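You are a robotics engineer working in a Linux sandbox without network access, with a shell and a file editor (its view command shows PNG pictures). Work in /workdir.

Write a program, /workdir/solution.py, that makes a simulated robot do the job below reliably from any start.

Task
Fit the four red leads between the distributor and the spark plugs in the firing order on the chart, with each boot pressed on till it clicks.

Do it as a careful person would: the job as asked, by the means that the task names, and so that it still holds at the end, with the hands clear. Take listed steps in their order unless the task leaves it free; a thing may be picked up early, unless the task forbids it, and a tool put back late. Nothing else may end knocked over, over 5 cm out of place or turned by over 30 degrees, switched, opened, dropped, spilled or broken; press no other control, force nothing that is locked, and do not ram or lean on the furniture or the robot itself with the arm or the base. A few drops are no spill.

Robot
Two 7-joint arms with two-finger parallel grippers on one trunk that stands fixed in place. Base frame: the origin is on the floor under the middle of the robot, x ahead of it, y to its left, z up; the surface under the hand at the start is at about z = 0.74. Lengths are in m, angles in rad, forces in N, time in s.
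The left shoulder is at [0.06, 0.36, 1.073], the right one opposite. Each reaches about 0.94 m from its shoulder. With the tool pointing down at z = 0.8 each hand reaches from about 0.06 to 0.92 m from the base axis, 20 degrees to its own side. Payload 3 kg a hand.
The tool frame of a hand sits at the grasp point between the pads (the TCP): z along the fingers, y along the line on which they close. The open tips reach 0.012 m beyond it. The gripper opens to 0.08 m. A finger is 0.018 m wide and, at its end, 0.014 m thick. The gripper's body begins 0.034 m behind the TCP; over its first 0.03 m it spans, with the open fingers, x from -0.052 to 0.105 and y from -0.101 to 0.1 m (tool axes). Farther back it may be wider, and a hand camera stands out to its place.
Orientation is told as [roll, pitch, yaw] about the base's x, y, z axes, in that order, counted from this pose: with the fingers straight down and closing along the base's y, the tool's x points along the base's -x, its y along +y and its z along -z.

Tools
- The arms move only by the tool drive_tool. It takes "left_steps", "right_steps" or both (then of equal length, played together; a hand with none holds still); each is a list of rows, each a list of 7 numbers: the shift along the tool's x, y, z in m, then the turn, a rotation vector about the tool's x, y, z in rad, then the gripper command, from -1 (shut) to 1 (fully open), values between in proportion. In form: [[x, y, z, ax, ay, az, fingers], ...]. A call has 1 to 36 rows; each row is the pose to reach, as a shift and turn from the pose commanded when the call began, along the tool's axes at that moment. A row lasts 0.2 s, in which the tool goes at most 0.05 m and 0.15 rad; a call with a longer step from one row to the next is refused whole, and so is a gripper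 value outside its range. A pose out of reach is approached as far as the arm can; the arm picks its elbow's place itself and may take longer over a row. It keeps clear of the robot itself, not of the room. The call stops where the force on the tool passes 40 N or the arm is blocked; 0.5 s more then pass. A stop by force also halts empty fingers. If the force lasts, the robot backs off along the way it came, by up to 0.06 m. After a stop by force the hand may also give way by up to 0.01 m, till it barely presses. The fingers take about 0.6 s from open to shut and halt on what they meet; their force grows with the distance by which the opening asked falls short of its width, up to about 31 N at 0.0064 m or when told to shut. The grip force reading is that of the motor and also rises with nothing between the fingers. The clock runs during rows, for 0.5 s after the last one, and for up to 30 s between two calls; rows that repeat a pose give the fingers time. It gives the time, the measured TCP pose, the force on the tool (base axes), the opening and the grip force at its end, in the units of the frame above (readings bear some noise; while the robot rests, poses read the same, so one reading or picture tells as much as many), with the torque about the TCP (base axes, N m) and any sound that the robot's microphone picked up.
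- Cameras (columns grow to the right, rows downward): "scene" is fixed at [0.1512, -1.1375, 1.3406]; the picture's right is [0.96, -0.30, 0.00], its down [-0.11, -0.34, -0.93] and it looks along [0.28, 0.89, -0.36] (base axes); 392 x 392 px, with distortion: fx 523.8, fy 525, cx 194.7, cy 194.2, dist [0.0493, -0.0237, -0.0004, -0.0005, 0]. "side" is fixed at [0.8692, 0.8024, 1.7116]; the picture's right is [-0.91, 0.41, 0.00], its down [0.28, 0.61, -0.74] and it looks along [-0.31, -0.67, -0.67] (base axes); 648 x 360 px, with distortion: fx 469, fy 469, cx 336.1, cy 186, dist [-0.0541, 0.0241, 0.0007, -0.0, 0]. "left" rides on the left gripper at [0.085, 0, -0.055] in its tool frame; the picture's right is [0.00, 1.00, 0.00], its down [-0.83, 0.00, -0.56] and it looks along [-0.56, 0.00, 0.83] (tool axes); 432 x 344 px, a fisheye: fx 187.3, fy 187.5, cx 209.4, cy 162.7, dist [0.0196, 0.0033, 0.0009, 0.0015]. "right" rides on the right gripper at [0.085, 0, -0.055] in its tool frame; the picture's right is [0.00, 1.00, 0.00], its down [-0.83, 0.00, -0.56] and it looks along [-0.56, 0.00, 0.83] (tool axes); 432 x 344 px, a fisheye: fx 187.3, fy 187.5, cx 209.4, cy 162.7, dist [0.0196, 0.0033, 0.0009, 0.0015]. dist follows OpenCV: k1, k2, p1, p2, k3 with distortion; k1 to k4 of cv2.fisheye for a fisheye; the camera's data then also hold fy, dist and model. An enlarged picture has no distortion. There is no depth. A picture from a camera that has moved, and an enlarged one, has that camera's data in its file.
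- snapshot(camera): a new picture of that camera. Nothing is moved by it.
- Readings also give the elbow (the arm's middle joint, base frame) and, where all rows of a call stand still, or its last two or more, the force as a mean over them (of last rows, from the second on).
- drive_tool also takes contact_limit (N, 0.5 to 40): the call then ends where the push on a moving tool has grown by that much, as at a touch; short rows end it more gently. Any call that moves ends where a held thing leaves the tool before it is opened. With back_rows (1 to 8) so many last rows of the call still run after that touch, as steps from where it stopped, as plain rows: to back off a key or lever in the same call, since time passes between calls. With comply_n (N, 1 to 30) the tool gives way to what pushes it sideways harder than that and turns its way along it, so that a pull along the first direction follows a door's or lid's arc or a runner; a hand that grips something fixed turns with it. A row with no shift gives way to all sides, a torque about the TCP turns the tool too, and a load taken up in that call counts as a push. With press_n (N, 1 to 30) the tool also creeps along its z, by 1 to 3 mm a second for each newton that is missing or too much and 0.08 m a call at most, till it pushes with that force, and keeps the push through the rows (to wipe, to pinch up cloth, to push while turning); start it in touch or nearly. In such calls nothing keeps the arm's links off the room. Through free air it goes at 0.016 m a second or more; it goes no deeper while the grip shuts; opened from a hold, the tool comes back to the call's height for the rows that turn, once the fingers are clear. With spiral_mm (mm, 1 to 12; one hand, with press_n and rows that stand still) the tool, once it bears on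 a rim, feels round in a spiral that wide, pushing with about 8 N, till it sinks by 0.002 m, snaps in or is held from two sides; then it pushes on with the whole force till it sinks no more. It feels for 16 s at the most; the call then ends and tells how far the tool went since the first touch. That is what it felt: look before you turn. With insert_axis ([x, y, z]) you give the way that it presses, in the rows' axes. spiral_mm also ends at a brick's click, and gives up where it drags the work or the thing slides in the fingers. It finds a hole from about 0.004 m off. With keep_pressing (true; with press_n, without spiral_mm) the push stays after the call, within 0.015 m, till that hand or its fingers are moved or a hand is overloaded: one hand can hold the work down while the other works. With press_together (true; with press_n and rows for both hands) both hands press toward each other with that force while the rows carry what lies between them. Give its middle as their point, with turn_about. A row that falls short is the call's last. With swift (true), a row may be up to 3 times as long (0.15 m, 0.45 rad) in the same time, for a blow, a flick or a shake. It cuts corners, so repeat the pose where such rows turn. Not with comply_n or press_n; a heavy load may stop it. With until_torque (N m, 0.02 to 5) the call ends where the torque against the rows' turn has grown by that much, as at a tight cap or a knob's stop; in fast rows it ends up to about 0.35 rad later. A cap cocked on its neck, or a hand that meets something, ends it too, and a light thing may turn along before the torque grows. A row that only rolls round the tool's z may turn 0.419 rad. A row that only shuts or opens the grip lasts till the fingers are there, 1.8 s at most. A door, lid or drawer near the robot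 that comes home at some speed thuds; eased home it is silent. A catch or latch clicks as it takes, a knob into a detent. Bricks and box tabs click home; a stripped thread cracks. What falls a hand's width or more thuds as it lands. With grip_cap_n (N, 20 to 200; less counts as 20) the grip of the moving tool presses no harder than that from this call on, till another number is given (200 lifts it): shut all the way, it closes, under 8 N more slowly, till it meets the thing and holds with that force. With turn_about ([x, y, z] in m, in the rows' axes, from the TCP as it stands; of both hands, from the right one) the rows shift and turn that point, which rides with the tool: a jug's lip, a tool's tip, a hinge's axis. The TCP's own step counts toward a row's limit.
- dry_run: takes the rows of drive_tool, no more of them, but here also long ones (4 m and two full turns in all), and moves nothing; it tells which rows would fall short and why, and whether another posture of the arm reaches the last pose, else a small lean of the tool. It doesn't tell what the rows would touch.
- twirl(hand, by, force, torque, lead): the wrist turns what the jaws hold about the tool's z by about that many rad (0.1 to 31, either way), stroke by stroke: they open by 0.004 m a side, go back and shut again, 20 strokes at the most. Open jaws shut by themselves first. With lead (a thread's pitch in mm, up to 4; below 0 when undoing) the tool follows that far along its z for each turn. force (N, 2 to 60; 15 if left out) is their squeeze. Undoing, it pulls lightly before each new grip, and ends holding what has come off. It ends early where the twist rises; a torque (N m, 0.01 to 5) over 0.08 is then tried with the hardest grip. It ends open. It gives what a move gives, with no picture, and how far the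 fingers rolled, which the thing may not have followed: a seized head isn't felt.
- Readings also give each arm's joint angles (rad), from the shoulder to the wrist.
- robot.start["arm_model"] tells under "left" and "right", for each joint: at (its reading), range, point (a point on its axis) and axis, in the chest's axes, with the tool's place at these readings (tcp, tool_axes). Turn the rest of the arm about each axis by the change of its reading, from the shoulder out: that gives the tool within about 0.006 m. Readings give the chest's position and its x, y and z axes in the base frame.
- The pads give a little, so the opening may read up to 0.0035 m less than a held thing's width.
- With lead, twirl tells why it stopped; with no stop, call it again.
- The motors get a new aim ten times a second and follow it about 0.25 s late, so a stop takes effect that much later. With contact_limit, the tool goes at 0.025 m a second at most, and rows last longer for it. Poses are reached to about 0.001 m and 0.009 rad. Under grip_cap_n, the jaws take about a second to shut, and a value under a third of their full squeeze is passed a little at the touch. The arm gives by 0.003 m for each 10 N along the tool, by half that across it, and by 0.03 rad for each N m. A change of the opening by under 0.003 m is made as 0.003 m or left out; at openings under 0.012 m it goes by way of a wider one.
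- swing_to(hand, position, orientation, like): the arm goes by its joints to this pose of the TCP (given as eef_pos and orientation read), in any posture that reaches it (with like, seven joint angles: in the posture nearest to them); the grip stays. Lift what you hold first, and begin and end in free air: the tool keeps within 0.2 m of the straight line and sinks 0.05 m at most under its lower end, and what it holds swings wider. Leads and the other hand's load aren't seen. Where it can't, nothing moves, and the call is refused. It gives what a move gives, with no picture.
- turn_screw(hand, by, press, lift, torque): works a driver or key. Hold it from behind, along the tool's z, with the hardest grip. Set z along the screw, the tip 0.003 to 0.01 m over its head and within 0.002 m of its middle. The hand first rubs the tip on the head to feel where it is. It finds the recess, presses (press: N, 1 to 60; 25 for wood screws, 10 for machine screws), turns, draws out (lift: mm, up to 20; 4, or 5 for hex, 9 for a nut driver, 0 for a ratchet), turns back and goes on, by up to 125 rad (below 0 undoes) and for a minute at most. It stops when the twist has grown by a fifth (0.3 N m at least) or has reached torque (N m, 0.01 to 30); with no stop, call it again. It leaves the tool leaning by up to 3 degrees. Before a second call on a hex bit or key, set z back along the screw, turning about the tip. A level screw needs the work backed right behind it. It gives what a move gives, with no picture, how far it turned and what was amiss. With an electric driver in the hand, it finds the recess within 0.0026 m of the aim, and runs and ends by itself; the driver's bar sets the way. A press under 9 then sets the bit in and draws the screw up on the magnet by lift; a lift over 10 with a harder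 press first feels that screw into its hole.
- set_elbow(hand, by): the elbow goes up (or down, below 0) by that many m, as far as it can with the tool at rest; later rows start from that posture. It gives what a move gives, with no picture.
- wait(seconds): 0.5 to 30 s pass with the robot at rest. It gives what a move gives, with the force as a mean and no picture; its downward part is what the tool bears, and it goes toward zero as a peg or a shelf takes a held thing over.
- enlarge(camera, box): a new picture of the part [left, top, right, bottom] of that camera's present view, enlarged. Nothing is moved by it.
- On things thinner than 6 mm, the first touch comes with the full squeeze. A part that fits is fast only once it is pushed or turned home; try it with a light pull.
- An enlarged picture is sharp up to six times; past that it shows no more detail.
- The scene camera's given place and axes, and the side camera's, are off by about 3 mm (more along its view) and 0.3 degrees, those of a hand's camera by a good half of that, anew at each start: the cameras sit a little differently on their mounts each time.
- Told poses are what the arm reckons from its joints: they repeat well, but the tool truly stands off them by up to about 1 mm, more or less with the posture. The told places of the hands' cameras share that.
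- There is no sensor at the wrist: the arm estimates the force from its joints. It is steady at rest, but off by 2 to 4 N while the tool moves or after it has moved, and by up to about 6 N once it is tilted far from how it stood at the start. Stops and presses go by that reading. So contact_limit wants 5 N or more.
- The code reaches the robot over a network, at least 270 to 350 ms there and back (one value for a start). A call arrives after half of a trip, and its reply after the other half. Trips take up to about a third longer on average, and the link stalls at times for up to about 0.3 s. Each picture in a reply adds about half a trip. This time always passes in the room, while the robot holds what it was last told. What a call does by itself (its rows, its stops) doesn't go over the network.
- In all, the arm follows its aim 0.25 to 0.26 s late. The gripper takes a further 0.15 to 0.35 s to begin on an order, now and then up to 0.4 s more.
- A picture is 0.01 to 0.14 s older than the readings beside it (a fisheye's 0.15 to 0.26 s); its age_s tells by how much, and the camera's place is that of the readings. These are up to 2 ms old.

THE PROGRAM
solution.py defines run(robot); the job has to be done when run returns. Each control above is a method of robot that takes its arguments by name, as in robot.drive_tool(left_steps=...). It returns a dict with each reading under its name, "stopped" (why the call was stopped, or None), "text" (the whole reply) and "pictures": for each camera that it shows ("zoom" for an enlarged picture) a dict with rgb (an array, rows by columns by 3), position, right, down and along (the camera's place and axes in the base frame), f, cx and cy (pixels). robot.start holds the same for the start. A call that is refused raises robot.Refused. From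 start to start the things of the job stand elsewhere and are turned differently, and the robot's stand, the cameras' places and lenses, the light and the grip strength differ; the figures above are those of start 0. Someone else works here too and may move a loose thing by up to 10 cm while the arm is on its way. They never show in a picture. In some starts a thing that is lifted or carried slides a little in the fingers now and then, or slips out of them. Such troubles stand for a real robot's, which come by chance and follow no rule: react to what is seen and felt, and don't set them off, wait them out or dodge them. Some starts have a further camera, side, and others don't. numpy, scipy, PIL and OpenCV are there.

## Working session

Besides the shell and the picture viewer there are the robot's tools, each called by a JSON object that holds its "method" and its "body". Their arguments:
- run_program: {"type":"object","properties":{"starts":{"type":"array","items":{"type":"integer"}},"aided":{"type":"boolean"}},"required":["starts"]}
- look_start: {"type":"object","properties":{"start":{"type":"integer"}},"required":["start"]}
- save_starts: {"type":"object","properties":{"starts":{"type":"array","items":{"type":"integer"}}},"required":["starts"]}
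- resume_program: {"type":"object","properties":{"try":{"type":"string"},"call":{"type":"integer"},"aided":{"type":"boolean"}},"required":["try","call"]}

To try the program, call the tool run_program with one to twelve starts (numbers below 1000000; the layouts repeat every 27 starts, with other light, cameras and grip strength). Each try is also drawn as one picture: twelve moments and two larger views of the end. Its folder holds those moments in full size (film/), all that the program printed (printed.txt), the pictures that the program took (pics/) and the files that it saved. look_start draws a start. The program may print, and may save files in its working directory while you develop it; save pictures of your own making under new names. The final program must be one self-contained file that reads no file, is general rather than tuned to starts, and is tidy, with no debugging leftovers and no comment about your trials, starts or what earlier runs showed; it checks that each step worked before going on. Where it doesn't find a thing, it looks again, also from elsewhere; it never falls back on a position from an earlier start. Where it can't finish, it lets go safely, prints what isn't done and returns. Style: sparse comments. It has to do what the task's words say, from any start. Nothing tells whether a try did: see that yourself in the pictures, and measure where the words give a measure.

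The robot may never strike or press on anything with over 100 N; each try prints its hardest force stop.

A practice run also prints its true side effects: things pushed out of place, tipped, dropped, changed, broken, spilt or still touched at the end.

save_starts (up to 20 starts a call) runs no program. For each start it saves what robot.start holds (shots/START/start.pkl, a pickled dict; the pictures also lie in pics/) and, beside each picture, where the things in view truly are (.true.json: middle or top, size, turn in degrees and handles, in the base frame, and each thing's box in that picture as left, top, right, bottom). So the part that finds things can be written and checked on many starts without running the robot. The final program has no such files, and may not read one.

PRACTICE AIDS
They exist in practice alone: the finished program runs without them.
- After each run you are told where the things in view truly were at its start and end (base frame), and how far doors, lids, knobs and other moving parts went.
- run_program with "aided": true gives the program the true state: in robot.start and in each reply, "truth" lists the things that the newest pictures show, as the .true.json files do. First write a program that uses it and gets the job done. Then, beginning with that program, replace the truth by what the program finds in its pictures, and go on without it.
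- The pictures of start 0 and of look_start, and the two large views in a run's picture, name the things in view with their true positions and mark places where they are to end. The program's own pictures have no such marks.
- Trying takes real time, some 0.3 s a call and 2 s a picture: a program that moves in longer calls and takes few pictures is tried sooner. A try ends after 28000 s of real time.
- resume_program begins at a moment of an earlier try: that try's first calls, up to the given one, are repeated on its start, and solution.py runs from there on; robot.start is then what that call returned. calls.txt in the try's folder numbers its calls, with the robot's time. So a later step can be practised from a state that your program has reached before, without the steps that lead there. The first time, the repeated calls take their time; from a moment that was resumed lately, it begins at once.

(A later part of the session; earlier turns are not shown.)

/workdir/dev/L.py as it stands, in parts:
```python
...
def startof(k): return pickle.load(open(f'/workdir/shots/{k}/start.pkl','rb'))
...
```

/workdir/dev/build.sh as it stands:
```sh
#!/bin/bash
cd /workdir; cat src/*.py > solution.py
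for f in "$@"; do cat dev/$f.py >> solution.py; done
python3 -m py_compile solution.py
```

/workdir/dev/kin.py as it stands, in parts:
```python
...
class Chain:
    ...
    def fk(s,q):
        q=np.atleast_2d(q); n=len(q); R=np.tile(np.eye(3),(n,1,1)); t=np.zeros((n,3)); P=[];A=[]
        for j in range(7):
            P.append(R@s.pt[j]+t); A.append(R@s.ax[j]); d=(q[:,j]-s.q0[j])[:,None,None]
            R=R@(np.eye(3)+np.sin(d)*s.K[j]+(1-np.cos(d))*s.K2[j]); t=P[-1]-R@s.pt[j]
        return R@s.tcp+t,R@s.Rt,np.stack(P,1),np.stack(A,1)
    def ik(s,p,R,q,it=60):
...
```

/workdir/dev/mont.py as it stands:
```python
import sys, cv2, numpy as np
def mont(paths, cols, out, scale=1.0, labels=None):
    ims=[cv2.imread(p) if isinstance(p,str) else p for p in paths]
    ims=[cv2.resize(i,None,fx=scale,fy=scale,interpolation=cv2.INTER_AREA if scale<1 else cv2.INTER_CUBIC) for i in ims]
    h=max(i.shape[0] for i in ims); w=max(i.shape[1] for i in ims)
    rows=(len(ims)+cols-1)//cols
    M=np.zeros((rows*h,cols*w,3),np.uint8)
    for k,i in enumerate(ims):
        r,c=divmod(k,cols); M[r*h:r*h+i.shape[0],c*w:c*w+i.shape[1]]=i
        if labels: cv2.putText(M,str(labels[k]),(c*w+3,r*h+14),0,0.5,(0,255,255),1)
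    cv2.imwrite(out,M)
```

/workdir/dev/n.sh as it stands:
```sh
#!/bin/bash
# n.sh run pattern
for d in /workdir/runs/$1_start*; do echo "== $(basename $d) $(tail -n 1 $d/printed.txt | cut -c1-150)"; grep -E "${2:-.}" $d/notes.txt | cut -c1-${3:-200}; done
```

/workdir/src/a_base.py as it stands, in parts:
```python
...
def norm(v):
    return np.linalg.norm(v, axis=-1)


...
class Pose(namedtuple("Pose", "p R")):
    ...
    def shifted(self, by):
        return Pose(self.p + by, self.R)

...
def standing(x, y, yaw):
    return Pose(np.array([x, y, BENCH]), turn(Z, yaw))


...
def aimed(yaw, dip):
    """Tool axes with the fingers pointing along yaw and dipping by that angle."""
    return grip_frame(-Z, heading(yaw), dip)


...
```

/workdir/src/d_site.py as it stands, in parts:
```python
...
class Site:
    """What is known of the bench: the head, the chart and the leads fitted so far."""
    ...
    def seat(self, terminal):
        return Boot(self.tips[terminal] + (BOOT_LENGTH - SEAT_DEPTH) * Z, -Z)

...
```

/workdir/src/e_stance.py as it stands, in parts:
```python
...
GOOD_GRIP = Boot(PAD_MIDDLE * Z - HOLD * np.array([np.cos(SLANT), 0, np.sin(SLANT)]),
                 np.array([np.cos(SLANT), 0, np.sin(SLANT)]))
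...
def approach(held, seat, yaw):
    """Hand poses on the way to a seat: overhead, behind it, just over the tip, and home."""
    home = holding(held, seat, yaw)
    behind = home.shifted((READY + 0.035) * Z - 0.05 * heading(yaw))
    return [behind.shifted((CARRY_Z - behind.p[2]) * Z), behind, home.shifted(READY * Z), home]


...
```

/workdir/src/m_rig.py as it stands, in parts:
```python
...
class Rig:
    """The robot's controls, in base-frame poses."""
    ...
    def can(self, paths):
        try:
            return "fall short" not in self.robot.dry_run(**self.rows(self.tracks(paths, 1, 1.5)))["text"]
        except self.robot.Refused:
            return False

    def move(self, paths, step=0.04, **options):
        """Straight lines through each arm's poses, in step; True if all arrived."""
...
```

{"method": "run_program", "body": {"starts": [0,3,6,9,13,19], "aided": true}}

```text
start 0: the program ran to its end; ended at 106 s after 71 calls; force stops 0; side effects: ht boot1a is still touched; ht boot1b is still touched; picture: runs/016_start0/film.png
truly, at the start (base frame, m): red plug lead middle [0.435, 0.021, 0.744]; lead boot middle [0.454, 0.192, 0.749], turned -8.0 degrees; lead boot middle [0.421, -0.15, 0.749], turned -105.0 degrees; red plug lead middle [0.454, -0.1, 0.744]; lead boot middle [0.473, 0.071, 0.749], turned 24.0 degrees; lead boot middle [0.432, -0.271, 0.749], turned 149.0 degrees; red plug lead middle [0.641, -0.094, 0.744]; lead boot middle [0.641, 0.078, 0.749], turned -5.0 degrees; lead boot middle [0.641, -0.266, 0.749], turned -8.0 degrees; red plug lead middle [0.683, -0.099, 0.744]; lead boot middle [0.685, 0.073, 0.749], turned -6.0 degrees; lead boot middle [0.68, -0.271, 0.749], turned -176.0 degrees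; firing order chart middle [0.846, -0.145, 0.873], turned -95.0 degrees
truly, at the end (base frame, m): red plug lead middle [0.557, -0.07, 0.974]; lead boot middle [0.574, 0.022, 0.959], turned -105.0 degrees; lead boot middle [0.55, -0.134, 0.838], turned -92.0 degrees; red plug lead middle [0.454, -0.1, 0.744]; lead boot middle [0.473, 0.071, 0.749], turned 24.0 degrees; lead boot middle [0.432, -0.271, 0.749], turned 149.0 degrees; red plug lead middle [0.641, -0.094, 0.744]; lead boot middle [0.641, 0.078, 0.749], turned -5.0 degrees; lead boot middle [0.641, -0.266, 0.749], turned -8.0 degrees; red plug lead middle [0.683, -0.099, 0.744]; lead boot middle [0.685, 0.073, 0.749], turned -6.0 degrees; lead boot middle [0.68, -0.271, 0.749], turned -176.0 degrees; firing order chart middle [0.846, -0.145, 0.873], turned -95.0 degrees
Not done: the boot did not click

start 3: the program ran to its end; ended at 270 s after 176 calls; force stops 1, the hardest at 40 N; side effects: none; picture: runs/016_start3/film.png
truly, at the start (base frame, m): red plug lead middle [0.298, 0.088, 0.744]; lead boot middle [0.316, 0.259, 0.749], turned -7.0 degrees; lead boot middle [0.284, -0.083, 0.749], turned 0.0 degrees; red plug lead middle [0.271, -0.001, 0.744]; lead boot middle [0.289, 0.17, 0.749], turned 12.0 degrees; lead boot middle [0.254, -0.172, 0.749], turned 179.0 degrees; red plug lead middle [0.504, 0.113, 0.744]; lead boot middle [0.512, 0.285, 0.749], turned -7.0 degrees; lead boot middle [0.497, -0.059, 0.749], turned -10.0 degrees; red plug lead middle [0.565, 0.029, 0.744]; lead boot middle [0.567, 0.201, 0.749], turned -6.0 degrees; lead boot middle [0.563, -0.143, 0.749], turned -176.0 degrees; firing order chart middle [0.716, 0.023, 0.873],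 turned -97.0 degrees; brown mailer right lid wing middle [0.722, -0.442, 0.741], turned to 0.0 degrees (shut 90.0, open 0.0); bearing shell carton middle [0.9, -0.25, 0.75], turned 176.0 degrees; brown mailer right back ear middle [0.821, -0.431, 0.741], turned to 0.0 degrees (shut 90.0, open 0.0)
truly, at the end (base frame, m): red plug lead middle [0.413, -0.097, 0.951]; lead boot middle [0.422, -0.022, 0.895], turned -68.0 degrees; lead boot middle [0.4, -0.15, 0.834], turned 178.0 degrees; red plug lead middle [0.271, -0.001, 0.744]; lead boot middle [0.289, 0.17, 0.749], turned 34.0 degrees; lead boot middle [0.254, -0.172, 0.749], turned 170.0 degrees; red plug lead middle [0.409, -0.042, 0.953]; lead boot middle [0.422, 0.023, 0.895], turned -90.0 degrees; lead boot middle [0.4, -0.085, 0.834], turned -117.0 degrees; red plug lead middle [0.565, 0.029, 0.744]; lead boot middle [0.567, 0.201, 0.749], turned -6.0 degrees; lead boot middle [0.563, -0.143, 0.749], turned -176.0 degrees
truly, parts that move: brown mailer right lid wing turns from 90 (shut) to 0 (open) degrees: 0 at the start, 0 to 0 on the way, 0 at the end; brown mailer right back ear turns from 90 (shut) to 0 (open) degrees: 0 at the start, 0 to 0 on the way, 0 at the end
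Not done: an arm did not get where it was sent

start 6: the program ran to its end; ended at 116 s after 73 calls; force stops 0; side effects: none; picture: runs/016_start6/film.png
truly, at the start (base frame, m): red plug lead middle [0.463, 0.093, 0.744]; lead boot middle [0.451, 0.265, 0.749], turned 0.0 degrees; lead boot middle [0.475, -0.079, 0.749], turned -3.0 degrees; red plug lead middle [0.501, -0.027, 0.744]; lead boot middle [0.494, 0.145, 0.749], turned -3.0 degrees; lead boot middle [0.509, -0.198, 0.749], turned -173.0 degrees; red plug lead middle [0.721, 0.086, 0.744]; lead boot middle [0.743, 0.256, 0.749], turned -6.0 degrees; lead boot middle [0.692, -0.084, 0.749], turned -13.0 degrees; red plug lead middle [0.714, -0.132, 0.744]; lead boot middle [0.749, 0.037, 0.749], turned 26.0 degrees; lead boot middle [0.678, -0.3, 0.749], turned 160.0 degrees
truly, at the end (base frame, m): red plug lead middle [0.608, -0.043, 0.953]; lead boot middle [0.622, 0.022, 0.895], turned -91.0 degrees; lead boot middle [0.6, -0.084, 0.834], turned -114.0 degrees; red plug lead middle [0.501, -0.027, 0.744]; lead boot middle [0.494, 0.145, 0.749], turned -3.0 degrees; lead boot middle [0.509, -0.198, 0.749], turned -173.0 degrees; red plug lead middle [0.721, 0.086, 0.744]; lead boot middle [0.743, 0.256, 0.749], turned -6.0 degrees; lead boot middle [0.692, -0.084, 0.749], turned -13.0 degrees; red plug lead middle [0.714, -0.132, 0.744]; lead boot middle [0.749, 0.037, 0.749], turned 26.0 degrees; lead boot middle [0.678, -0.3, 0.749], turned 160.0 degrees; firing order chart middle [0.923, 0.073, 0.873], turned -88.0 degrees; leaflet middle [0.672, -0.64, 0.873], turned 90.0 degrees
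Not done: an arm did not get where it was sent

start 9: the program ran to its end; ended at 83 s after 57 calls; force stops 0; side effects: ht boot3a is still touched; ht boot3b is still touched; picture: runs/016_start9/film.png
truly, at the start (base frame, m): red plug lead middle [0.397, -0.065, 0.744]; lead boot middle [0.398, 0.107, 0.749], turned -5.0 degrees; lead boot middle [0.397, -0.237, 0.749], turned -8.0 degrees; red plug lead middle [0.445, -0.139, 0.744]; lead boot middle [0.435, 0.032, 0.749], turned -2.0 degrees; lead boot middle [0.455, -0.311, 0.749], turned -172.0 degrees; red plug lead middle [0.652, 0.078, 0.744]; lead boot middle [0.63, 0.248, 0.749], turned 3.0 degrees; lead boot middle [0.674, -0.093, 0.749], turned 0.0 degrees; red plug lead middle [0.691, -0.095, 0.744]; lead boot middle [0.686, 0.077, 0.749], turned -4.0 degrees; lead boot middle [0.697, -0.267, 0.749], turned -174.0 degrees
truly, at the end (base frame, m): red plug lead middle [0.397, -0.065, 0.744]; lead boot middle [0.398, 0.107, 0.749], turned -5.0 degrees; lead boot middle [0.397, -0.237, 0.749], turned -8.0 degrees; red plug lead middle [0.445, -0.139, 0.744]; lead boot middle [0.435, 0.032, 0.749], turned -2.0 degrees; lead boot middle [0.455, -0.311, 0.749], turned -172.0 degrees; red plug lead middle [0.56, -0.072, 0.974]; lead boot middle [0.573, 0.021, 0.957], turned -90.0 degrees; lead boot middle [0.55, -0.134, 0.839], turned -119.0 degrees; red plug lead middle [0.691, -0.095, 0.744]; lead boot middle [0.686, 0.077, 0.749], turned 19.0 degrees; lead boot middle [0.697, -0.267, 0.749], turned 172.0 degrees; firing order chart middle [0.84, 0.0, 0.873], turned -94.0 degrees
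Not done: the boot did not click

start 13: the program ran to its end; ended at 388 s after 242 calls; force stops 1, the hardest at 60 N; side effects: ht boot2b is still touched; picture: runs/016_start13/film.png
truly, at the start (base frame, m): red plug lead middle [0.419, 0.036, 0.744]; lead boot middle [0.43, 0.208, 0.749], turned 2.0 degrees; lead boot middle [0.408, -0.136, 0.749], turned 12.0 degrees; red plug lead middle [0.427, -0.084, 0.744]; lead boot middle [0.446, 0.087, 0.749], turned -4.0 degrees; lead boot middle [0.414, -0.256, 0.749], turned 162.0 degrees; red plug lead middle [0.664, -0.034, 0.744]; lead boot middle [0.663, 0.138, 0.749], turned -4.0 degrees; lead boot middle [0.665, -0.207, 0.749], turned -7.0 degrees; red plug lead middle [0.705, -0.18, 0.744]; lead boot middle [0.688, -0.009, 0.749], turned 0.0 degrees; lead boot middle [0.723, -0.352, 0.749], turned -170.0 degrees; firing order chart middle [0.866, 0.042, 0.873], turned -91.0 degrees
truly, at the end (base frame, m): red plug lead middle [0.552, -0.148, 0.951]; lead boot middle [0.572, -0.072, 0.895], turned -146.0 degrees; lead boot middle [0.55, -0.2, 0.834], turned -43.0 degrees; red plug lead middle [0.543, -0.002, 0.96]; lead boot middle [0.55, 0.036, 0.834], turned -89.0 degrees; lead boot middle [0.528, -0.072, 0.914], turned -112.0 degrees; red plug lead middle [0.664, -0.034, 0.744]; lead boot middle [0.663, 0.138, 0.749], turned -4.0 degrees; lead boot middle [0.665, -0.207, 0.749], turned -7.0 degrees; red plug lead middle [0.562, -0.095, 0.953]; lead boot middle [0.572, -0.028, 0.895], turned -89.0 degrees; lead boot middle [0.55, -0.135, 0.834], turned -67.0 degrees; firing order chart middle [0.866, 0.042, 0.873], turned -91.0 degrees
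truly, parts that move: brown mailer right lid wing turns from 90 (shut) to 0 (open) degrees: 0 at the start, 0 to 0 on the way, 0 at the end; brown mailer tuck flap turns from 90 (shut) to 0 (open) degrees: -0 at the start, -0 to -0 on the way, -0 at the end; brown mailer right back ear turns from 90 (shut) to 0 (open) degrees: 0 at the start, 0 to 0 on the way, 0 at the end; brown mailer lid turns from 90 (shut) to 0 (open) degrees: -0 at the start, -0 to -0 on the way, -0 at the end
Not done: the boot did not click

start 19: the program ran to its end; ended at 367 s after 218 calls; force stops 0; side effects: ht boot3a is still touched; ht boot3b is still touched; picture: runs/016_start19/film.png
truly, at the start (base frame, m): red plug lead middle [0.405, -0.088, 0.744]; lead boot middle [0.415, 0.084, 0.749], turned -8.0 degrees; lead boot middle [0.395, -0.259, 0.749], turned -11.0 degrees; red plug lead middle [0.454, -0.081, 0.744]; lead boot middle [0.454, 0.091, 0.749], turned -6.0 degrees; lead boot middle [0.454, -0.253, 0.749], turned -176.0 degrees; red plug lead middle [0.596, -0.093, 0.791]; lead boot middle [0.687, 0.046, 0.754], turned -22.0 degrees; lead boot middle [0.478, -0.214, 0.79], turned 127.0 degrees; red plug lead middle [0.69, -0.173, 0.744]; lead boot middle [0.728, -0.005, 0.749], turned 29.0 degrees; lead boot middle [0.646, -0.339, 0.749], turned 143.0 degrees; firing order chart middle [0.867, -0.09, 0.873], turned -94.0 degrees
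truly, at the end (base frame, m): red plug lead middle [0.568, -0.094, 0.952]; lead boot middle [0.572, -0.027, 0.895], turned -88.0 degrees; lead boot middle [0.55, -0.135, 0.835], turned -114.0 degrees; red plug lead middle [0.454, -0.081, 0.744]; lead boot middle [0.454, 0.091, 0.749], turned -6.0 degrees; lead boot middle [0.454, -0.253, 0.749], turned -176.0 degrees; red plug lead middle [0.519, 0.003, 1.046]; lead boot middle [0.551, 0.081, 0.931], turned 66.0 degrees; lead boot middle [0.478, -0.091, 1.013], turned 80.0 degrees; red plug lead middle [0.562, -0.151, 0.95]; lead boot middle [0.572, -0.072, 0.895], turned 5.0 degrees; lead boot middle [0.55, -0.2, 0.834], turned 172.0 degrees; firing order chart middle [0.867, -0.09, 0.873], turned -94.0 degrees
truly, parts that move: brown mailer right lid wing turns from 90 (shut) to 0 (open) degrees: 0 at the start, 0 to 0 on the way, 0 at the end; brown mailer tuck flap turns from 90 (shut) to 0 (open) degrees: -0 at the start, -0 to -0 on the way, -0 at the end; brown mailer right back ear turns from 90 (shut) to 0 (open) degrees: 0 at the start, 0 to 0 on the way, 0 at the end
Not done: an arm did not get where it was sent
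```

```bash
cd /workdir; dev/n.sh 016 'tip|spiral|push|!!|plan|share 0' 170 | sed 's/; the commanded pose.*//'
```

```text
== 016_start0 Not done: the boot did not click
10 c10 plan r6@90:0.0 l2@-90:0.0
77 c53 plan r6@90:0.0 l2@-90:0.1
91 c66 tip 6 [-0.2 3.2 3.7]
100 c68 spiral [-0.7 -4.4 7.5] [0.20 -0.70 3.90] : it sank and bears again, or is held fro
102 c69 push [-0.4 -5.6 0.3] [1.30 -1.50 9.80] False None
104 c70 push [-0.1 -5.6 -0.9] [-1.00 -2.00 17.10] False None
106 c71 push [-0.2 -5.9 -2.5] [-3.60 -2.70 26.10] False None
== 016_start13 Not done: the boot did not click
10 c10 plan r6@90:0.0 l2@-90:0.0
74 c53 plan r6@135:0.1 l2@-90:0.0
88 c66 tip 6 [-2.1 2.3 1.9]
95 c68 spiral [0.1 -0.0 3.5] [-0.30 -1.70 2.70] : it sank and bears again, or is held fro
97 c69 push [0.2 -0.0 3.4] [-4.00 -3.70 14.70] False None
98 c70 push [0.3 0.3 -2.0] [-7.50 -4.70 21.00] True None
111 c79 tip 2 [-0.1 -2.0 1.0]
123 c81 spiral [-0.6 -0.9 1.9] [1.70 -2.40 2.50]  it sank and bears again, or is held from
124 c82 push [-0.6 -0.9 1.9] [-1.40 -0.50 10.90] False None
126 c83 push [-0.5 -0.9 -2.1] [-2.90 -0.10 14.90] True None
135 c88 plan r7@140:0.1 l3@5:1.2
200 c131 plan r7@140:0.1 l3@0:0.9
214 c144 tip 7 [-2.7 2.5 1.9]
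220 c146 spiral [2.0 -2.0 11.1] [0.40 -2.30 2.00] : it sank and bears again, or is held fro
222 c147 push [2.2 -2.7 2.9] [-3.00 -4.40 13.30] False None
224 c148 push [2.3 -3.0 -2.0] [-5.00 -3.90 20.30] True None
236 c157 tip 3 [0.7 0.9 0.9]
249 c159 spiral [0.4 -0.0 2.0] [-0.50 0.10 2.20]  it sank and bears again, or is held from
251 c160 push [0.3 -0.0 1.9] [-0.80 1.90 11.00] False None
252 c161 push [0.2 -0.2 -1.7] [-3.20 4.90 16.00] True None
264 c167 plan l5@-90:0.0 r1@15:0.2
327 c210 plan l5@-90:0.1 r1@15:0.4
341 c223 tip 5 [0.3 -2.0 2.2]
352 c225 spiral [-0.3 -0.1 3.9] [1.50 -0.30 0.00]  it sank and bears again, or is held from
354 c226 push [-0.4 -0.1 3.7] [-1.10 0.70 14.10] False None
356 c227 push [-0.4 -0.5 1.6] [-2.10 -0.40 27.90] False None
357 c228 !! stopped in row 5 (left hand): the force on the tool passed its limit at 60 N (the readings are from after the stop)
357 c228 push [0.0 0.4 -1.3] [-4.50 2.90 22.70] True stopped in row 5 (left hand): the force on the tool passed its limit at 60 N (the readings are from after the stop); 
369 c237 tip 1 [0.3 -1.6 0.4]
372 c238 !! None ['right hand out of reach, approached as far as the arm can: row 4 (row 4: joint 6 at its end (1 is at the shoulder); short by 0.004 m and 0.0 rad)']
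385 c239 !! None ['right hand out of reach, approached as far as the arm can: row 2, 3 (row 2: joint 6 at its end (1 is at the shoulder); short by 0.0 m and 0.0 rad)']
385 c239 spiral [-0.3 -0.1 22.7] [2.30 -1.40 1.10] 
386 c240 !! None ['right hand out of reach, approached as far as the arm can: row 1 (row 1: joint 6 at its end (1 is at the shoulder); short by 0.008 m and 0.0 rad)']
386 c240 push [-0.3 -0.1 22.7] [2.30 -1.40 1.00] False None
387 c241 !! None ['right hand out of reach, approached as far as the arm can: row 1 (row 1: joint 6 at its end (1 is at the shoulder); short by 0.004 m and 0.0 rad)']
387 c241 push [0.0 -0.3 19.8] [2.70 -1.00 1.10] False None
388 c242 !! None ['right hand out of reach, approached as far as the arm can: row 1 (row 1: joint 6 at its end (1 is at the shoulder); short by 0.004 m and 0.0 rad)']
388 c242 push [-0.3 0.3 17.1] [2.20 -0.50 1.30] False None
== 016_start19 Not done: an arm did not get where it was sent
10 c10 plan r6@90:0.0 l2@-90:0.0
80 c53 plan r6@90:0.0 l2@-90:0.0
95 c66 tip 6 [1.2 5.4 1.0]
107 c68 spiral [-0.8 1.1 3.1] [-0.10 0.50 1.40] : it sank and bears again, or is held fro
109 c69 push [-0.8 1.0 3.0] [-5.30 -0.50 16.20] False None
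110 c70 push [-0.5 2.0 -1.0] [-7.10 2.20 28.20] True None
123 c79 tip 2 [-0.1 4.0 -0.4]
134 c81 spiral [-0.3 1.1 2.7] [-0.30 0.10 1.30]  it sank and bears again, or is held from
136 c82 push [-0.3 1.2 2.7] [-2.90 1.10 11.40] False None
138 c83 push [-0.2 1.0 -1.3] [-3.70 1.60 17.40] True None
148 c88 plan r7@140:0.1 l3@5:1.2
218 c131 plan r7@140:0.1 l3@5:1.2
232 c144 tip 7 [-1.0 5.6 1.1]
244 c146 spiral [-2.0 1.9 4.2] [1.10 -2.80 0.40] : it sank and bears again, or is held fro
246 c147 push [-1.9 2.2 3.5] [-3.00 -4.50 15.90] False None
248 c148 push [-1.9 1.8 -0.9] [-4.40 -4.90 24.50] True None
262 c157 tip 3 [-3.3 2.3 -0.4]
271 c159 spiral [1.4 0.9 3.5] [2.30 1.40 0.60]  it sank and bears again, or is held from
273 c160 push [1.3 0.9 3.4] [1.60 3.30 12.30] False None
275 c161 push [1.1 0.8 -1.5] [-0.20 6.10 18.60] True None
287 c167 plan l5@-90:0.0 r1@15:0.2
355 c210 plan l5@-90:0.0 r1@20:0.3
364 c215 !! None ['right hand out of reach, approached as far as the arm can: row 3 (row 3: joint 6 at its end (1 is at the shoulder); short by 0.005 m and 0.0 rad)']
367 c218 !! None ['right hand out of reach, approached as far as the arm can: row 1 (row 1: joint 6 at its end (1 is at the shoulder); short by 0.016 m and 0.0 rad)']
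== 016_start3 Not done: an arm did not get where it was sent
9 c10 plan r6@90:0.0 l2@-90:0.0
53 c39 plan r6@90:0.0 l2@-90:0.0
67 c52 tip 6 [-0.5 3.3 0.9]
79 c54 spiral [0.3 -1.2 3.6] [0.50 0.30 -2.80] : it sank and bears again, or is held fro
81 c55 push [0.1 -1.3 2.8] [0.60 0.00 14.60] False None
82 c56 !! stopped in row 5 (right hand): the force on the tool passed its limit at 40 N (the readings are from after the stop)
82 c56 push [0.3 -1.5 -1.7] [2.10 2.20 -1.40] True stopped in row 5 (right hand): the force on the tool passed its limit at 40 N (the readings are from after the stop); t
94 c65 tip 2 [0.6 1.6 0.8]
101 c67 spiral [0.5 -2.7 11.2] [0.70 2.50 0.40]  it sank and bears again, or is held from
103 c68 push [0.3 -2.9 1.5] [-3.70 3.70 10.60] False None
105 c69 push [0.4 -3.2 -1.9] [-4.70 3.00 15.00] True None
114 c74 plan r7@40:0.1 l3@-185:0.6
182 c129 plan r7@0:0.3 l3@-185:1.1
200 c142 tip 7 [1.7 1.1 2.1]
211 c144 spiral [-0.4 -0.5 3.4] [1.30 -0.50 -1.00] : it sank and bears again, or is held fro
213 c145 push [-0.6 -0.6 3.2] [0.20 2.10 11.20] False None
215 c146 push [-0.8 -0.7 -2.0] [1.20 2.50 19.20] True None
230 c156 tip 3 [0.9 -1.8 0.3]
240 c158 spiral [0.6 -0.4 2.2] [2.50 0.60 0.30]  it sank and bears again, or is held from
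242 c159 push [0.6 -0.5 2.2] [1.10 3.10 11.60] False None
244 c160 push [0.6 -0.5 -2.0] [-0.40 3.80 17.30] True None
255 c166 plan l5@-90:0.0 r1@15:0.2
269 c176 !! None ['right hand out of reach, approached as far as the arm can: row 11 (row 11: joint 2, 4 at its end (1 is at the shoulder); short by 0.013 m and 0.0 rad)'
== 016_start6 Not done: an arm did not get where it was sent
10 c10 plan r6@90:0.0 l2@-90:0.0
56 c39 plan r6@90:0.0 l2@-90:0.0
71 c52 tip 6 [-0.2 -5.1 2.5]
82 c54 spiral [-0.5 5.6 3.2] [1.10 0.20 0.20] : it sank and bears again, or is held fro
84 c55 push [-0.5 5.6 3.0] [-2.80 -0.70 11.60] False None
86 c56 push [-0.3 5.3 -1.9] [-6.00 -1.10 16.50] True None
98 c65 tip 2 [1.8 2.4 -0.8]
104 c67 spiral [0.1 -1.6 11.7] [1.30 -2.20 2.20]  it sank and bears again, or is held from
106 c68 push [-0.0 -2.0 1.7] [-2.60 -0.90 10.50] False None
108 c69 push [0.1 -1.9 1.5] [-6.10 0.70 23.10] False None
110 c70 push [-0.0 -2.7 -3.0] [-6.10 -0.20 28.50] True None
== 016_start9 Not done: the boot did not click
10 c10 plan r6@90:0.0 l2@-90:0.0
54 c39 plan r6@90:0.0 l2@-90:0.0
68 c52 tip 6 [-0.7 -1.0 2.4]
77 c54 spiral [0.8 2.4 -3.9] [-2.50 1.30 -0.90] : it sank and bears again, or is held fro
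79 c55 push [0.8 2.4 -3.9] [-1.80 -0.60 -9.40] False None
81 c56 push [0.8 2.4 -3.9] [-2.50 -1.40 -10.80] False None
83 c57 push [0.9 2.4 -3.9] [-4.10 -1.60 -5.00] False None
```

```bash
cd /workdir/dev; python3 - <<'E'
from L import *
import kin
st=startof(13); m=st['arm_model']['right']
for k in ('at','range','point','axis'): print(k,np.array(m[k]).round(3).tolist())
ch=kin.Chain(st,'right')
rng=np.random.default_rng(0)
site=Site(standing(0.55,-0.05,0),None,None)
for hx in (0.55,0.4):
  site=Site(standing(hx,-0.05*(hx>0.5),0),None,None)
  for term,yaw in ((1,15),(0,-5),(7,140)):
    P=approach(GOOD_GRIP,site.seat(term),np.radians(yaw))[3]
    q0=np.clip(ch.q0+rng.normal(0,0.8,(200,7)),ch.lo,ch.hi)
    q,e,mg=ch.ik(P.p,P.R,q0); ok=e<1e-3
    el=ch.fk(q)[2][:,3]
    o=np.argsort(-mg*ok); seen=[]
    print(hx,term,yaw,ok.sum())
    for i in o:
        if ok[i] and all(norm(q[i]-s)>1.0 for s in seen) and len(seen)<5: seen.append(q[i]); print('  ',q[i].round(2),'m',mg[i].round(2),'elbow',el[i].round(2))
E
grep -h '!!' ../runs/016_start6/notes.txt ../runs/016_start3/notes.txt | cut -c1-400; tail -4 ../runs/016_start6/notes.txt
```

```text
at [0.06, -0.175, 0.081, 2.329, 0.017, 0.986, 0.13]
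range [[-2.862, 2.862], [-1.728, 1.728], [-2.862, 2.862], [0.105, 3.037], [-2.862, 2.862], [-0.576, 3.124], [-3.648, 2.077]]
point [[0.06, -0.36, 0.0], [0.06, -0.36, 0.0], [0.005, -0.363, 0.311], [0.086, -0.352, 0.326], [0.448, -0.303, 0.182], [0.448, -0.303, 0.182], [0.535, -0.291, 0.075]]
axis [[0.0, 0.0, 1.0], [-0.06, 0.998, 0.0], [-0.174, -0.01, 0.985], [-0.14, 0.99, -0.014], [0.827, 0.109, -0.552], [-0.13, 0.992, 0.0], [0.0, 0.0, -1.0]]
0.55 1 15 49
   [-1.   -1.29  1.85  2.38  2.46  0.47 -1.12] m 0.4 elbow [-0.04 -0.06  1.14]
   [ 2.13  1.25 -1.29  2.37  2.47  0.44 -1.18] m 0.39 elbow [-0.03 -0.06  1.15]
   [-0.94  1.25  1.41  2.53 -2.51  1.14  1.7 ] m 0.35 elbow [ 0.31 -0.56  1.16]
   [ 2.19 -1.29 -1.73  2.53 -2.53  1.16  1.67] m 0.34 elbow [ 0.31 -0.56  1.15]
   [ 0.95  0.23 -0.39  2.33 -2.56  0.35 -3.44] m 0.21 elbow [ 0.17 -0.26  1.36]
0.55 0 -5 164
   [-1.08 -1.16  2.03  2.26  1.56  0.04 -0.06] m 0.57 elbow [-0.02 -0.06  1.17]
   [ 2.02  1.09 -1.08  2.27  1.51 -0.02 -0.05] m 0.55 elbow [-0.   -0.06  1.18]
   [-1.19 -0.93  2.1   2.4   0.81 -0.17  0.53] m 0.4 elbow [ 0.02 -0.07  1.23]
   [ 1.96  0.93 -1.08  2.43  0.64 -0.18  0.69] m 0.4 elbow [ 0.02 -0.08  1.23]
   [-1.16 -0.94  1.93  2.47  0.02 -0.18  1.23] m 0.4 elbow [ 0.02 -0.08  1.23]
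0.55 7 140 122
   [-0.15  0.67  0.27  1.84  0.47  1.38 -2.59] m 1.06 elbow [ 0.32 -0.38  1.27]
   [ 0.48  0.71 -0.45  1.8   0.83  1.59 -2.82] m 0.83 elbow [ 0.31 -0.27  1.26]
   [-0.71  0.94  0.91  1.86 -0.02  1.28 -2.24] m 0.79 elbow [ 0.32 -0.5   1.22]
   [ 2.23 -1.26 -1.96  1.85 -0.4   1.35 -1.97] m 0.47 elbow [ 0.31 -0.56  1.14]
0.4 1 15 155
   [-0.51 -1.28  1.92  2.56  2.24  0.25 -0.64] m 0.45 elbow [-0.17 -0.14  1.14]
   [ 2.58  1.17 -1.22  2.52  2.35  0.17 -0.82] m 0.28 elbow [-0.15 -0.13  1.17]
   [ 2.38 -1.35 -1.66  2.79 -2.48  1.58  1.87] m 0.21 elbow [ 0.34 -0.51  1.13]
   [-0.76  1.34  1.49  2.79 -2.47  1.57  1.88] m 0.2 elbow [ 0.34 -0.51  1.14]
   [-0.76 -0.85  1.88  2.85  0.07 -0.48  1.12] m 0.09 elbow [-0.07 -0.13  1.26]
0.4 0 -5 138
   [-0.55 -1.23  1.91  2.54  0.98  0.23  0.77] m 0.49 elbow [-0.16 -0.13  1.15]
   [ 2.55  1.04 -1.27  2.61  0.43  0.11  1.17] m 0.32 elbow [-0.13 -0.13  1.21]
   [-1.05 -0.83  2.29  2.11  2.37 -0.5  -0.91] m 0.08 elbow [-0.02 -0.1   1.25]
   [ 2.05  0.79 -0.79  2.12  2.26 -0.53 -0.81] m 0.05 elbow [-0.01 -0.1   1.25]
0.4 7 140 110
   [ 1.02  0.5  -0.77  2.32  1.01  1.44 -2.92] m 0.72 elbow [ 0.21 -0.22  1.32]
   [ 0.35  0.36 -0.09  2.35  0.8   1.23 -2.78] m 0.69 elbow [ 0.24 -0.3   1.34]
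   [-0.37  0.43  0.62  2.38  0.56  1.07 -2.6 ] m 0.66 elbow [ 0.26 -0.39  1.33]
   [-1.07  1.09  1.2   2.4  -0.34  0.99 -1.92] m 0.64 elbow [ 0.27 -0.58  1.19]
   [ 2.07 -1.08 -1.94  2.4  -0.33  0.98 -1.93] m 0.64 elbow [ 0.27 -0.58  1.2 ]
82 c56 !! stopped in row 5 (right hand): the force on the tool passed its limit at 40 N (the readings are from after the stop); the commanded pose is now the measured one []
269 c176 !! None ['right hand out of reach, approached as far as the arm can: row 11 (row 11: joint 2, 4 at its end (1 is at the shoulder); short by 0.013 m and 0.0 rad)']
104 c67 spiral [0.1 -1.6 11.7] [1.30 -2.20 2.20]  it sank and bears again, or is held from
106 c68 push [-0.0 -2.0 1.7] [-2.60 -0.90 10.50] False None
108 c69 push [0.1 -1.9 1.5] [-6.10 0.70 23.10] False None
110 c70 push [-0.0 -2.7 -3.0] [-6.10 -0.20 28.50] True None
```

View /workdir/runs/016_start13/film.png

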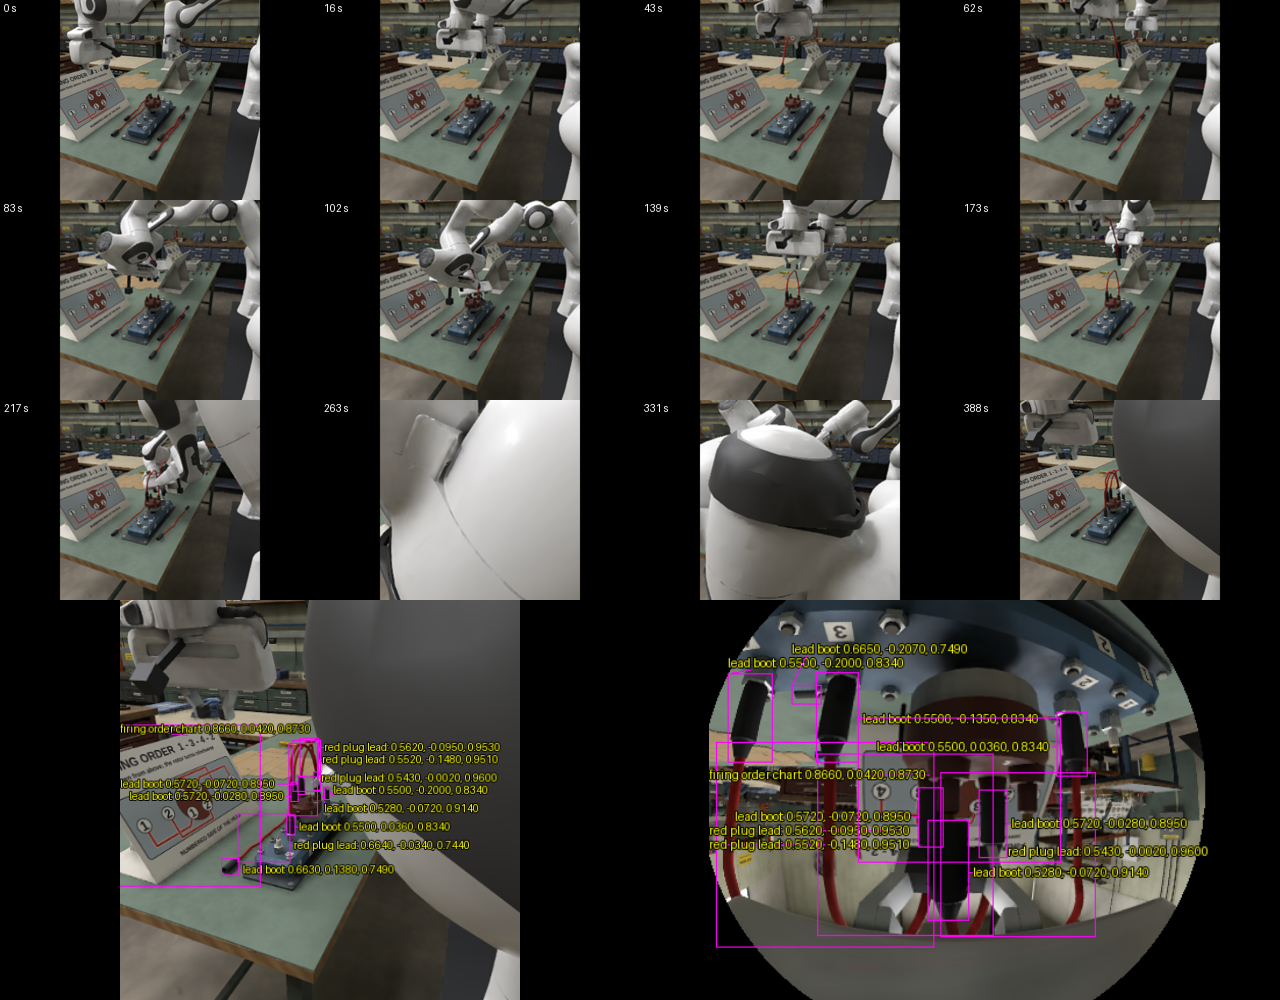

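```bash
cd /workdir/dev; cat > k2.py <<'E'
from L import *
import kin
st=startof(13); CH={s:kin.Chain(st,s) for s in('left','right')}
print(st['arm_model']['left']['range'][4:],st['arm_model']['left']['at'])
rng=np.random.default_rng(0)
def best(ch,side,P,n=300):
    q0=rng.uniform(ch.lo,ch.hi,(n,7)); q0[:,1]=np.abs(q0[:,1])*0.8*rng.choice([1,1,1,-1],n); q0[:,3]=2.2
    q,e,mg=ch.ik(P.p,P.R,q0,40); el=ch.fk(q)[2][:,3]
    ok=(e<1e-3)&(side*el[:,1]>0.2)&(el[:,2]>0.95)
    s=np.minimum(mg,np.abs(q[:,5])-0.1)*ok
    i=s.argmax(); return s[i],q[i],el[i]
for name,side,term,yaws in (('right',-1,1,(45,30,15,0)),('right',-1,0,(20,5,-10)),('left',1,3,(20,5,-10)),('left',1,4,(30,140,150)),('left',1,5,(15,163)),('right',-1,6,(15,163)),('right',-1,7,(40,))):
    for yaw in yaws:
        out=''
        for H in ((0.4,0),(0.55,-0.05),(0.6,0)):
            site=Site(standing(*H,0),None,None)
            s,q,el=best(CH[name],side,approach(GOOD_GRIP,site.seat(term),-side*np.radians(yaw))[3])
            out+=f' | {s:.2f} q5..7 {q[4:].round(1)} el {el[1:].round(2)}' if s>0 else ' | --'
        print(name[0],term,yaw,out)
E
python3 k2.py
```

```text
[[-2.86234, 2.86234], [-0.57596, 3.12414], [-3.64774, 2.07694]] [0.185, 0.23195, 0.09407, 1.76051, -0.02391, 1.15035, 0.28711]
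r 1 45  | 0.23 q5..7 [-2.6  0.9  1.5] el [-0.57  1.15] | 0.38 q5..7 [-2.5  0.6  1.1] el [-0.59  1.12] | 0.42 q5..7 [-2.4  0.5  1.2] el [-0.54  1.14]
r 1 30  | 0.24 q5..7 [-2.6  1.2  1.7] el [-0.55  1.16] | 0.31 q5..7 [-2.6  0.8  1.5] el [-0.57  1.16] | 0.37 q5..7 [-2.5  0.8  1.5] el [-0.52  1.17]
r 1 15  | 0.21 q5..7 [-2.5  1.6  1.9] el [-0.51  1.13] | 0.36 q5..7 [-2.5  1.1  1.7] el [-0.56  1.17] | 0.40 q5..7 [-2.5  1.1  1.7] el [-0.51  1.16]
r 1 0  | 0.06 q5..7 [-2.4  1.9  2. ] el [-0.47  1.1 ] | 0.25 q5..7 [-2.5  1.5  1.8] el [-0.54  1.13] | 0.28 q5..7 [-2.4  1.5  1.8] el [-0.48  1.13]
r 0 20  | 0.25 q5..7 [-2.5  1.5  1.8] el [-0.48  1.13] | 0.37 q5..7 [-2.5  1.1  1.7] el [-0.52  1.17] | 0.42 q5..7 [-2.4  1.   1.7] el [-0.47  1.16]
r 0 5  | 0.09 q5..7 [-2.4  1.9  2. ] el [-0.44  1.1 ] | 0.28 q5..7 [-2.5  1.4  1.8] el [-0.51  1.13] | 0.28 q5..7 [-2.4  1.4  1.8] el [-0.46  1.13]
r 0 -10  | -- | 0.13 q5..7 [-2.4  1.8  1.9] el [-0.47  1.11] | 0.16 q5..7 [-2.4  1.7  1.9] el [-0.42  1.11]
l 3 20  | 0.30 q5..7 [-2.5  1.4  1.8] el [0.49 1.13] | 0.40 q5..7 [-2.4  1.1  1.7] el [0.43 1.16] | 0.45 q5..7 [-2.4  0.9  1.6] el [0.46 1.16]
l 3 5  | 0.15 q5..7 [-2.4  1.7  1.9] el [0.45 1.11] | 0.32 q5..7 [-2.4  1.4  1.8] el [0.41 1.12] | 0.32 q5..7 [-2.4  1.3  1.8] el [0.44 1.15]
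l 3 -10  | 0.00 q5..7 [-2.4  2.1  2.1] el [0.4  1.08] | 0.18 q5..7 [-2.4  1.7  1.9] el [0.37 1.1 ] | 0.19 q5..7 [-2.3  1.5  1.9] el [0.41 1.14]
l 4 30  | -- | 0.14 q5..7 [-2.7  0.8  1.4] el [0.6  1.09] | 0.21 q5..7 [-2.7  0.6  1.3] el [0.61 1.08]
l 4 140  | 0.72 q5..7 [ 1.   1.4 -2.9] el [0.22 1.32] | 1.04 q5..7 [ 0.7  1.4 -2.6] el [0.29 1.27] | 0.94 q5..7 [ 0.7  1.5 -2.6] el [0.31 1.24]
l 4 150  | 0.77 q5..7 [ 0.7  1.4 -2.9] el [0.27 1.33] | 0.98 q5..7 [ 0.6  1.5 -2.6] el [0.29 1.25] | 0.87 q5..7 [ 0.5  1.6 -2.6] el [0.31 1.22]
l 5 15  | 0.37 q5..7 [-2.5  0.6 -3.3] el [0.25 1.37] | 0.30 q5..7 [-2.6  0.4 -3.3] el [0.21 1.32] | 0.23 q5..7 [-2.6  1.   1.7] el [0.54 1.14]
l 5 163  | 0.92 q5..7 [ 0.5  1.3 -2.7] el [0.28 1.31] | 0.84 q5..7 [ 0.5  1.6 -2.6] el [0.25 1.21] | 0.73 q5..7 [ 0.5  1.8 -2.7] el [0.27 1.17]
r 6 15  | 0.35 q5..7 [-2.5  0.5 -3.2] el [-0.22  1.36] | 0.15 q5..7 [-2.7  1.   1.7] el [-0.59  1.13] | 0.23 q5..7 [-2.6  1.   1.7] el [-0.54  1.13]
r 6 163  | 0.92 q5..7 [ 0.5  1.3 -2.7] el [-0.3   1.31] | 0.93 q5..7 [ 0.4  1.6 -2.7] el [-0.3   1.24] | 0.73 q5..7 [ 0.5  1.8 -2.6] el [-0.27  1.17]
r 7 40  | 0.01 q5..7 [ 2.8  0.8 -2.6] el [-0.2   1.36] | 0.40 q5..7 [ 2.5  0.8 -2.6] el [-0.22  1.34] | 0.39 q5..7 [ 2.5  0.6 -2.6] el [-0.22  1.32]
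```

```bash
cd /workdir; cat > dev/x3.py <<'E'
def run(robot):
    rig=Rig(robot); L,R=rig.arms
    def show(tag,r): print(tag,np.round(r['right_joint angles'],2),np.round(r['right_elbow'],2),r['stopped'],[l[:140] for l in r['text'].split('\n') if 'reach' in l or 'meet' in l])
    last={}
    def mv(tag,*P):
        ok=rig.move({R:list(P)}); show(f'{tag} {ok}',last['r'])
    rd=rig.read
    def rd2(r): last['r']=r; return rd(r)
    rig.read=rd2
    def euler(P): return Rotation.from_matrix(P.R@np.diag([-1.0,1,-1])).as_euler('xyz').tolist()
    rig.move({L:[Pose(np.array([0.5,0.45,1.2]),aimed(-1.57,np.radians(80)))]})
    park=Pose(np.array([0.52,-0.41,1.15]),aimed(R.inward,np.radians(80)))
    mv('park',park); home=last['r']['right_joint angles']
    for hx,yaw in ((0.55,15),(0.55,-5),(0.4,5)):
        site=Site(standing(hx,-0.05,0),None,None); y=np.radians(yaw)
        P=approach(GOOD_GRIP,site.seat(0),y); P=[p.shifted(0.0*Z+[0,-0.09,0]) for p in P]
        show('elbow',rd2(robot.set_elbow(hand='right',by=-0.25)))
        eye=Pose(P[0].p+0.06*Z,aimed(y,np.radians(80)))
        mv('eye',eye); mv('top',P[0]); mv('behind',P[1].shifted(0.05*Z)); print(rig.can({R:P[2:]})); mv('top',P[0]); mv('park',park)
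        show('swing',rd2(robot.swing_to(hand='right',position=park.p.tolist(),orientation=euler(park),like=home)))
E
dev/build.sh x3
```

```text
(no output)
```

{"method": "run_program", "body": {"starts": [13], "aided": true}}

```text
start 13: the program ran to its end; ended at 67 s after 26 calls; force stops 0; side effects: none; picture: runs/017_start13/film.png
truly, at the start (base frame, m): red plug lead middle [0.419, 0.036, 0.744]; lead boot middle [0.43, 0.208, 0.749], turned 2.0 degrees; lead boot middle [0.408, -0.136, 0.749], turned 12.0 degrees; red plug lead middle [0.427, -0.084, 0.744]; lead boot middle [0.446, 0.087, 0.749], turned -4.0 degrees; lead boot middle [0.414, -0.256, 0.749], turned 162.0 degrees; red plug lead middle [0.664, -0.034, 0.744]; lead boot middle [0.663, 0.138, 0.749], turned -4.0 degrees; lead boot middle [0.665, -0.207, 0.749], turned -7.0 degrees; red plug lead middle [0.705, -0.18, 0.744]; lead boot middle [0.688, -0.009, 0.749], turned 0.0 degrees; lead boot middle [0.723, -0.352, 0.749], turned -170.0 degrees; firing order chart middle [0.866, 0.042, 0.873], turned -91.0 degrees
truly, at the end (base frame, m): red plug lead middle [0.419, 0.036, 0.744]; lead boot middle [0.43, 0.208, 0.749], turned 2.0 degrees; lead boot middle [0.408, -0.136, 0.749], turned 12.0 degrees; red plug lead middle [0.427, -0.084, 0.744]; lead boot middle [0.446, 0.087, 0.749], turned -4.0 degrees; lead boot middle [0.414, -0.256, 0.749], turned 162.0 degrees; red plug lead middle [0.664, -0.034, 0.744]; lead boot middle [0.663, 0.138, 0.749], turned -4.0 degrees; lead boot middle [0.665, -0.207, 0.749], turned -7.0 degrees; red plug lead middle [0.705, -0.18, 0.744]; lead boot middle [0.688, -0.009, 0.749], turned 0.0 degrees; lead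 boot middle [0.723, -0.352, 0.749], turned -170.0 degrees; leaflet middle [0.622, -0.69, 0.873], turned 90.0 degrees
park True [ 0.15 -0.3  -0.29  2.18  0.09  1.28 -1.72] [ 0.05 -0.39  1.4 ] None []
elbow [ 1.66 -1.49 -0.98  2.08 -1.04  1.91 -0.8 ] [ 0.16 -0.66  1.14] None []
eye True [ 1.86 -0.86 -0.97  2.16 -0.8   1.44  0.85] [ 0.19 -0.54  1.31] None []
top True [ 1.56 -0.93 -0.96  2.66 -1.75  0.83  1.42] [ 0.12 -0.59  1.3 ] None []
behind True [ 1.68 -0.82 -1.24  2.71 -2.12  0.77  1.74] [ 0.16 -0.56  1.31] None []
True
top True [ 1.55 -0.92 -0.95  2.66 -1.75  0.82  1.43] [ 0.12 -0.58  1.3 ] None []
park True [ 1.51 -1.26 -1.06  2.1  -0.88  1.72 -0.92] [ 0.12 -0.65  1.21] None []
swing [ 0.15 -0.3  -0.29  2.18  0.09  1.27 -1.72] [ 0.05 -0.39  1.4 ] None []
elbow [ 1.66 -1.49 -0.98  2.08 -1.05  1.91 -0.8 ] [ 0.16 -0.66  1.14] None []
eye True [ 1.85 -0.72 -0.97  2.13 -0.73  1.42  1.17] [ 0.17 -0.51  1.34] None []
top True [ 1.56 -0.67 -0.79  2.58 -1.57  1.03  1.76] [ 0.12 -0.51  1.36] None []
behind True [ 1.64 -0.45 -0.98  2.64 -1.77  0.87  2.06] [ 0.13 -0.45  1.38] None []
True
top True [ 1.56 -0.67 -0.78  2.58 -1.56  1.04  1.76] [ 0.12 -0.51  1.36] None []
park True [ 1.52 -1.26 -1.06  2.09 -0.88  1.72 -0.92] [ 0.12 -0.65  1.21] None []
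swing [ 0.16 -0.3  -0.3   2.18  0.09  1.28 -1.73] [ 0.05 -0.39  1.4 ] None []
elbow [ 1.66 -1.49 -0.98  2.08 -1.04  1.91 -0.8 ] [ 0.16 -0.66  1.15] None []
eye True [ 1.57 -0.9  -0.54  2.46 -0.58  1.44  1.16] [ 0.1  -0.56  1.32] None []
top True [ 1.32 -1.01 -0.31  2.92 -1.29  1.04  1.63] [ 0.03 -0.58  1.31] None []
behind True [ 1.29 -0.77 -0.43  3.02 -1.62  0.87  1.99] [ 0.05 -0.53  1.35] None []
False
top True [ 1.32 -1.01 -0.31  2.93 -1.3   1.04  1.64] [ 0.03 -0.59  1.31] None []
park True [ 1.54 -1.3  -1.05  2.09 -0.92  1.75 -0.9 ] [ 0.12 -0.66  1.2 ] None []
swing [ 0.16 -0.3  -0.3   2.18  0.09  1.27 -1.72] [ 0.05 -0.39  1.4 ] None []
```

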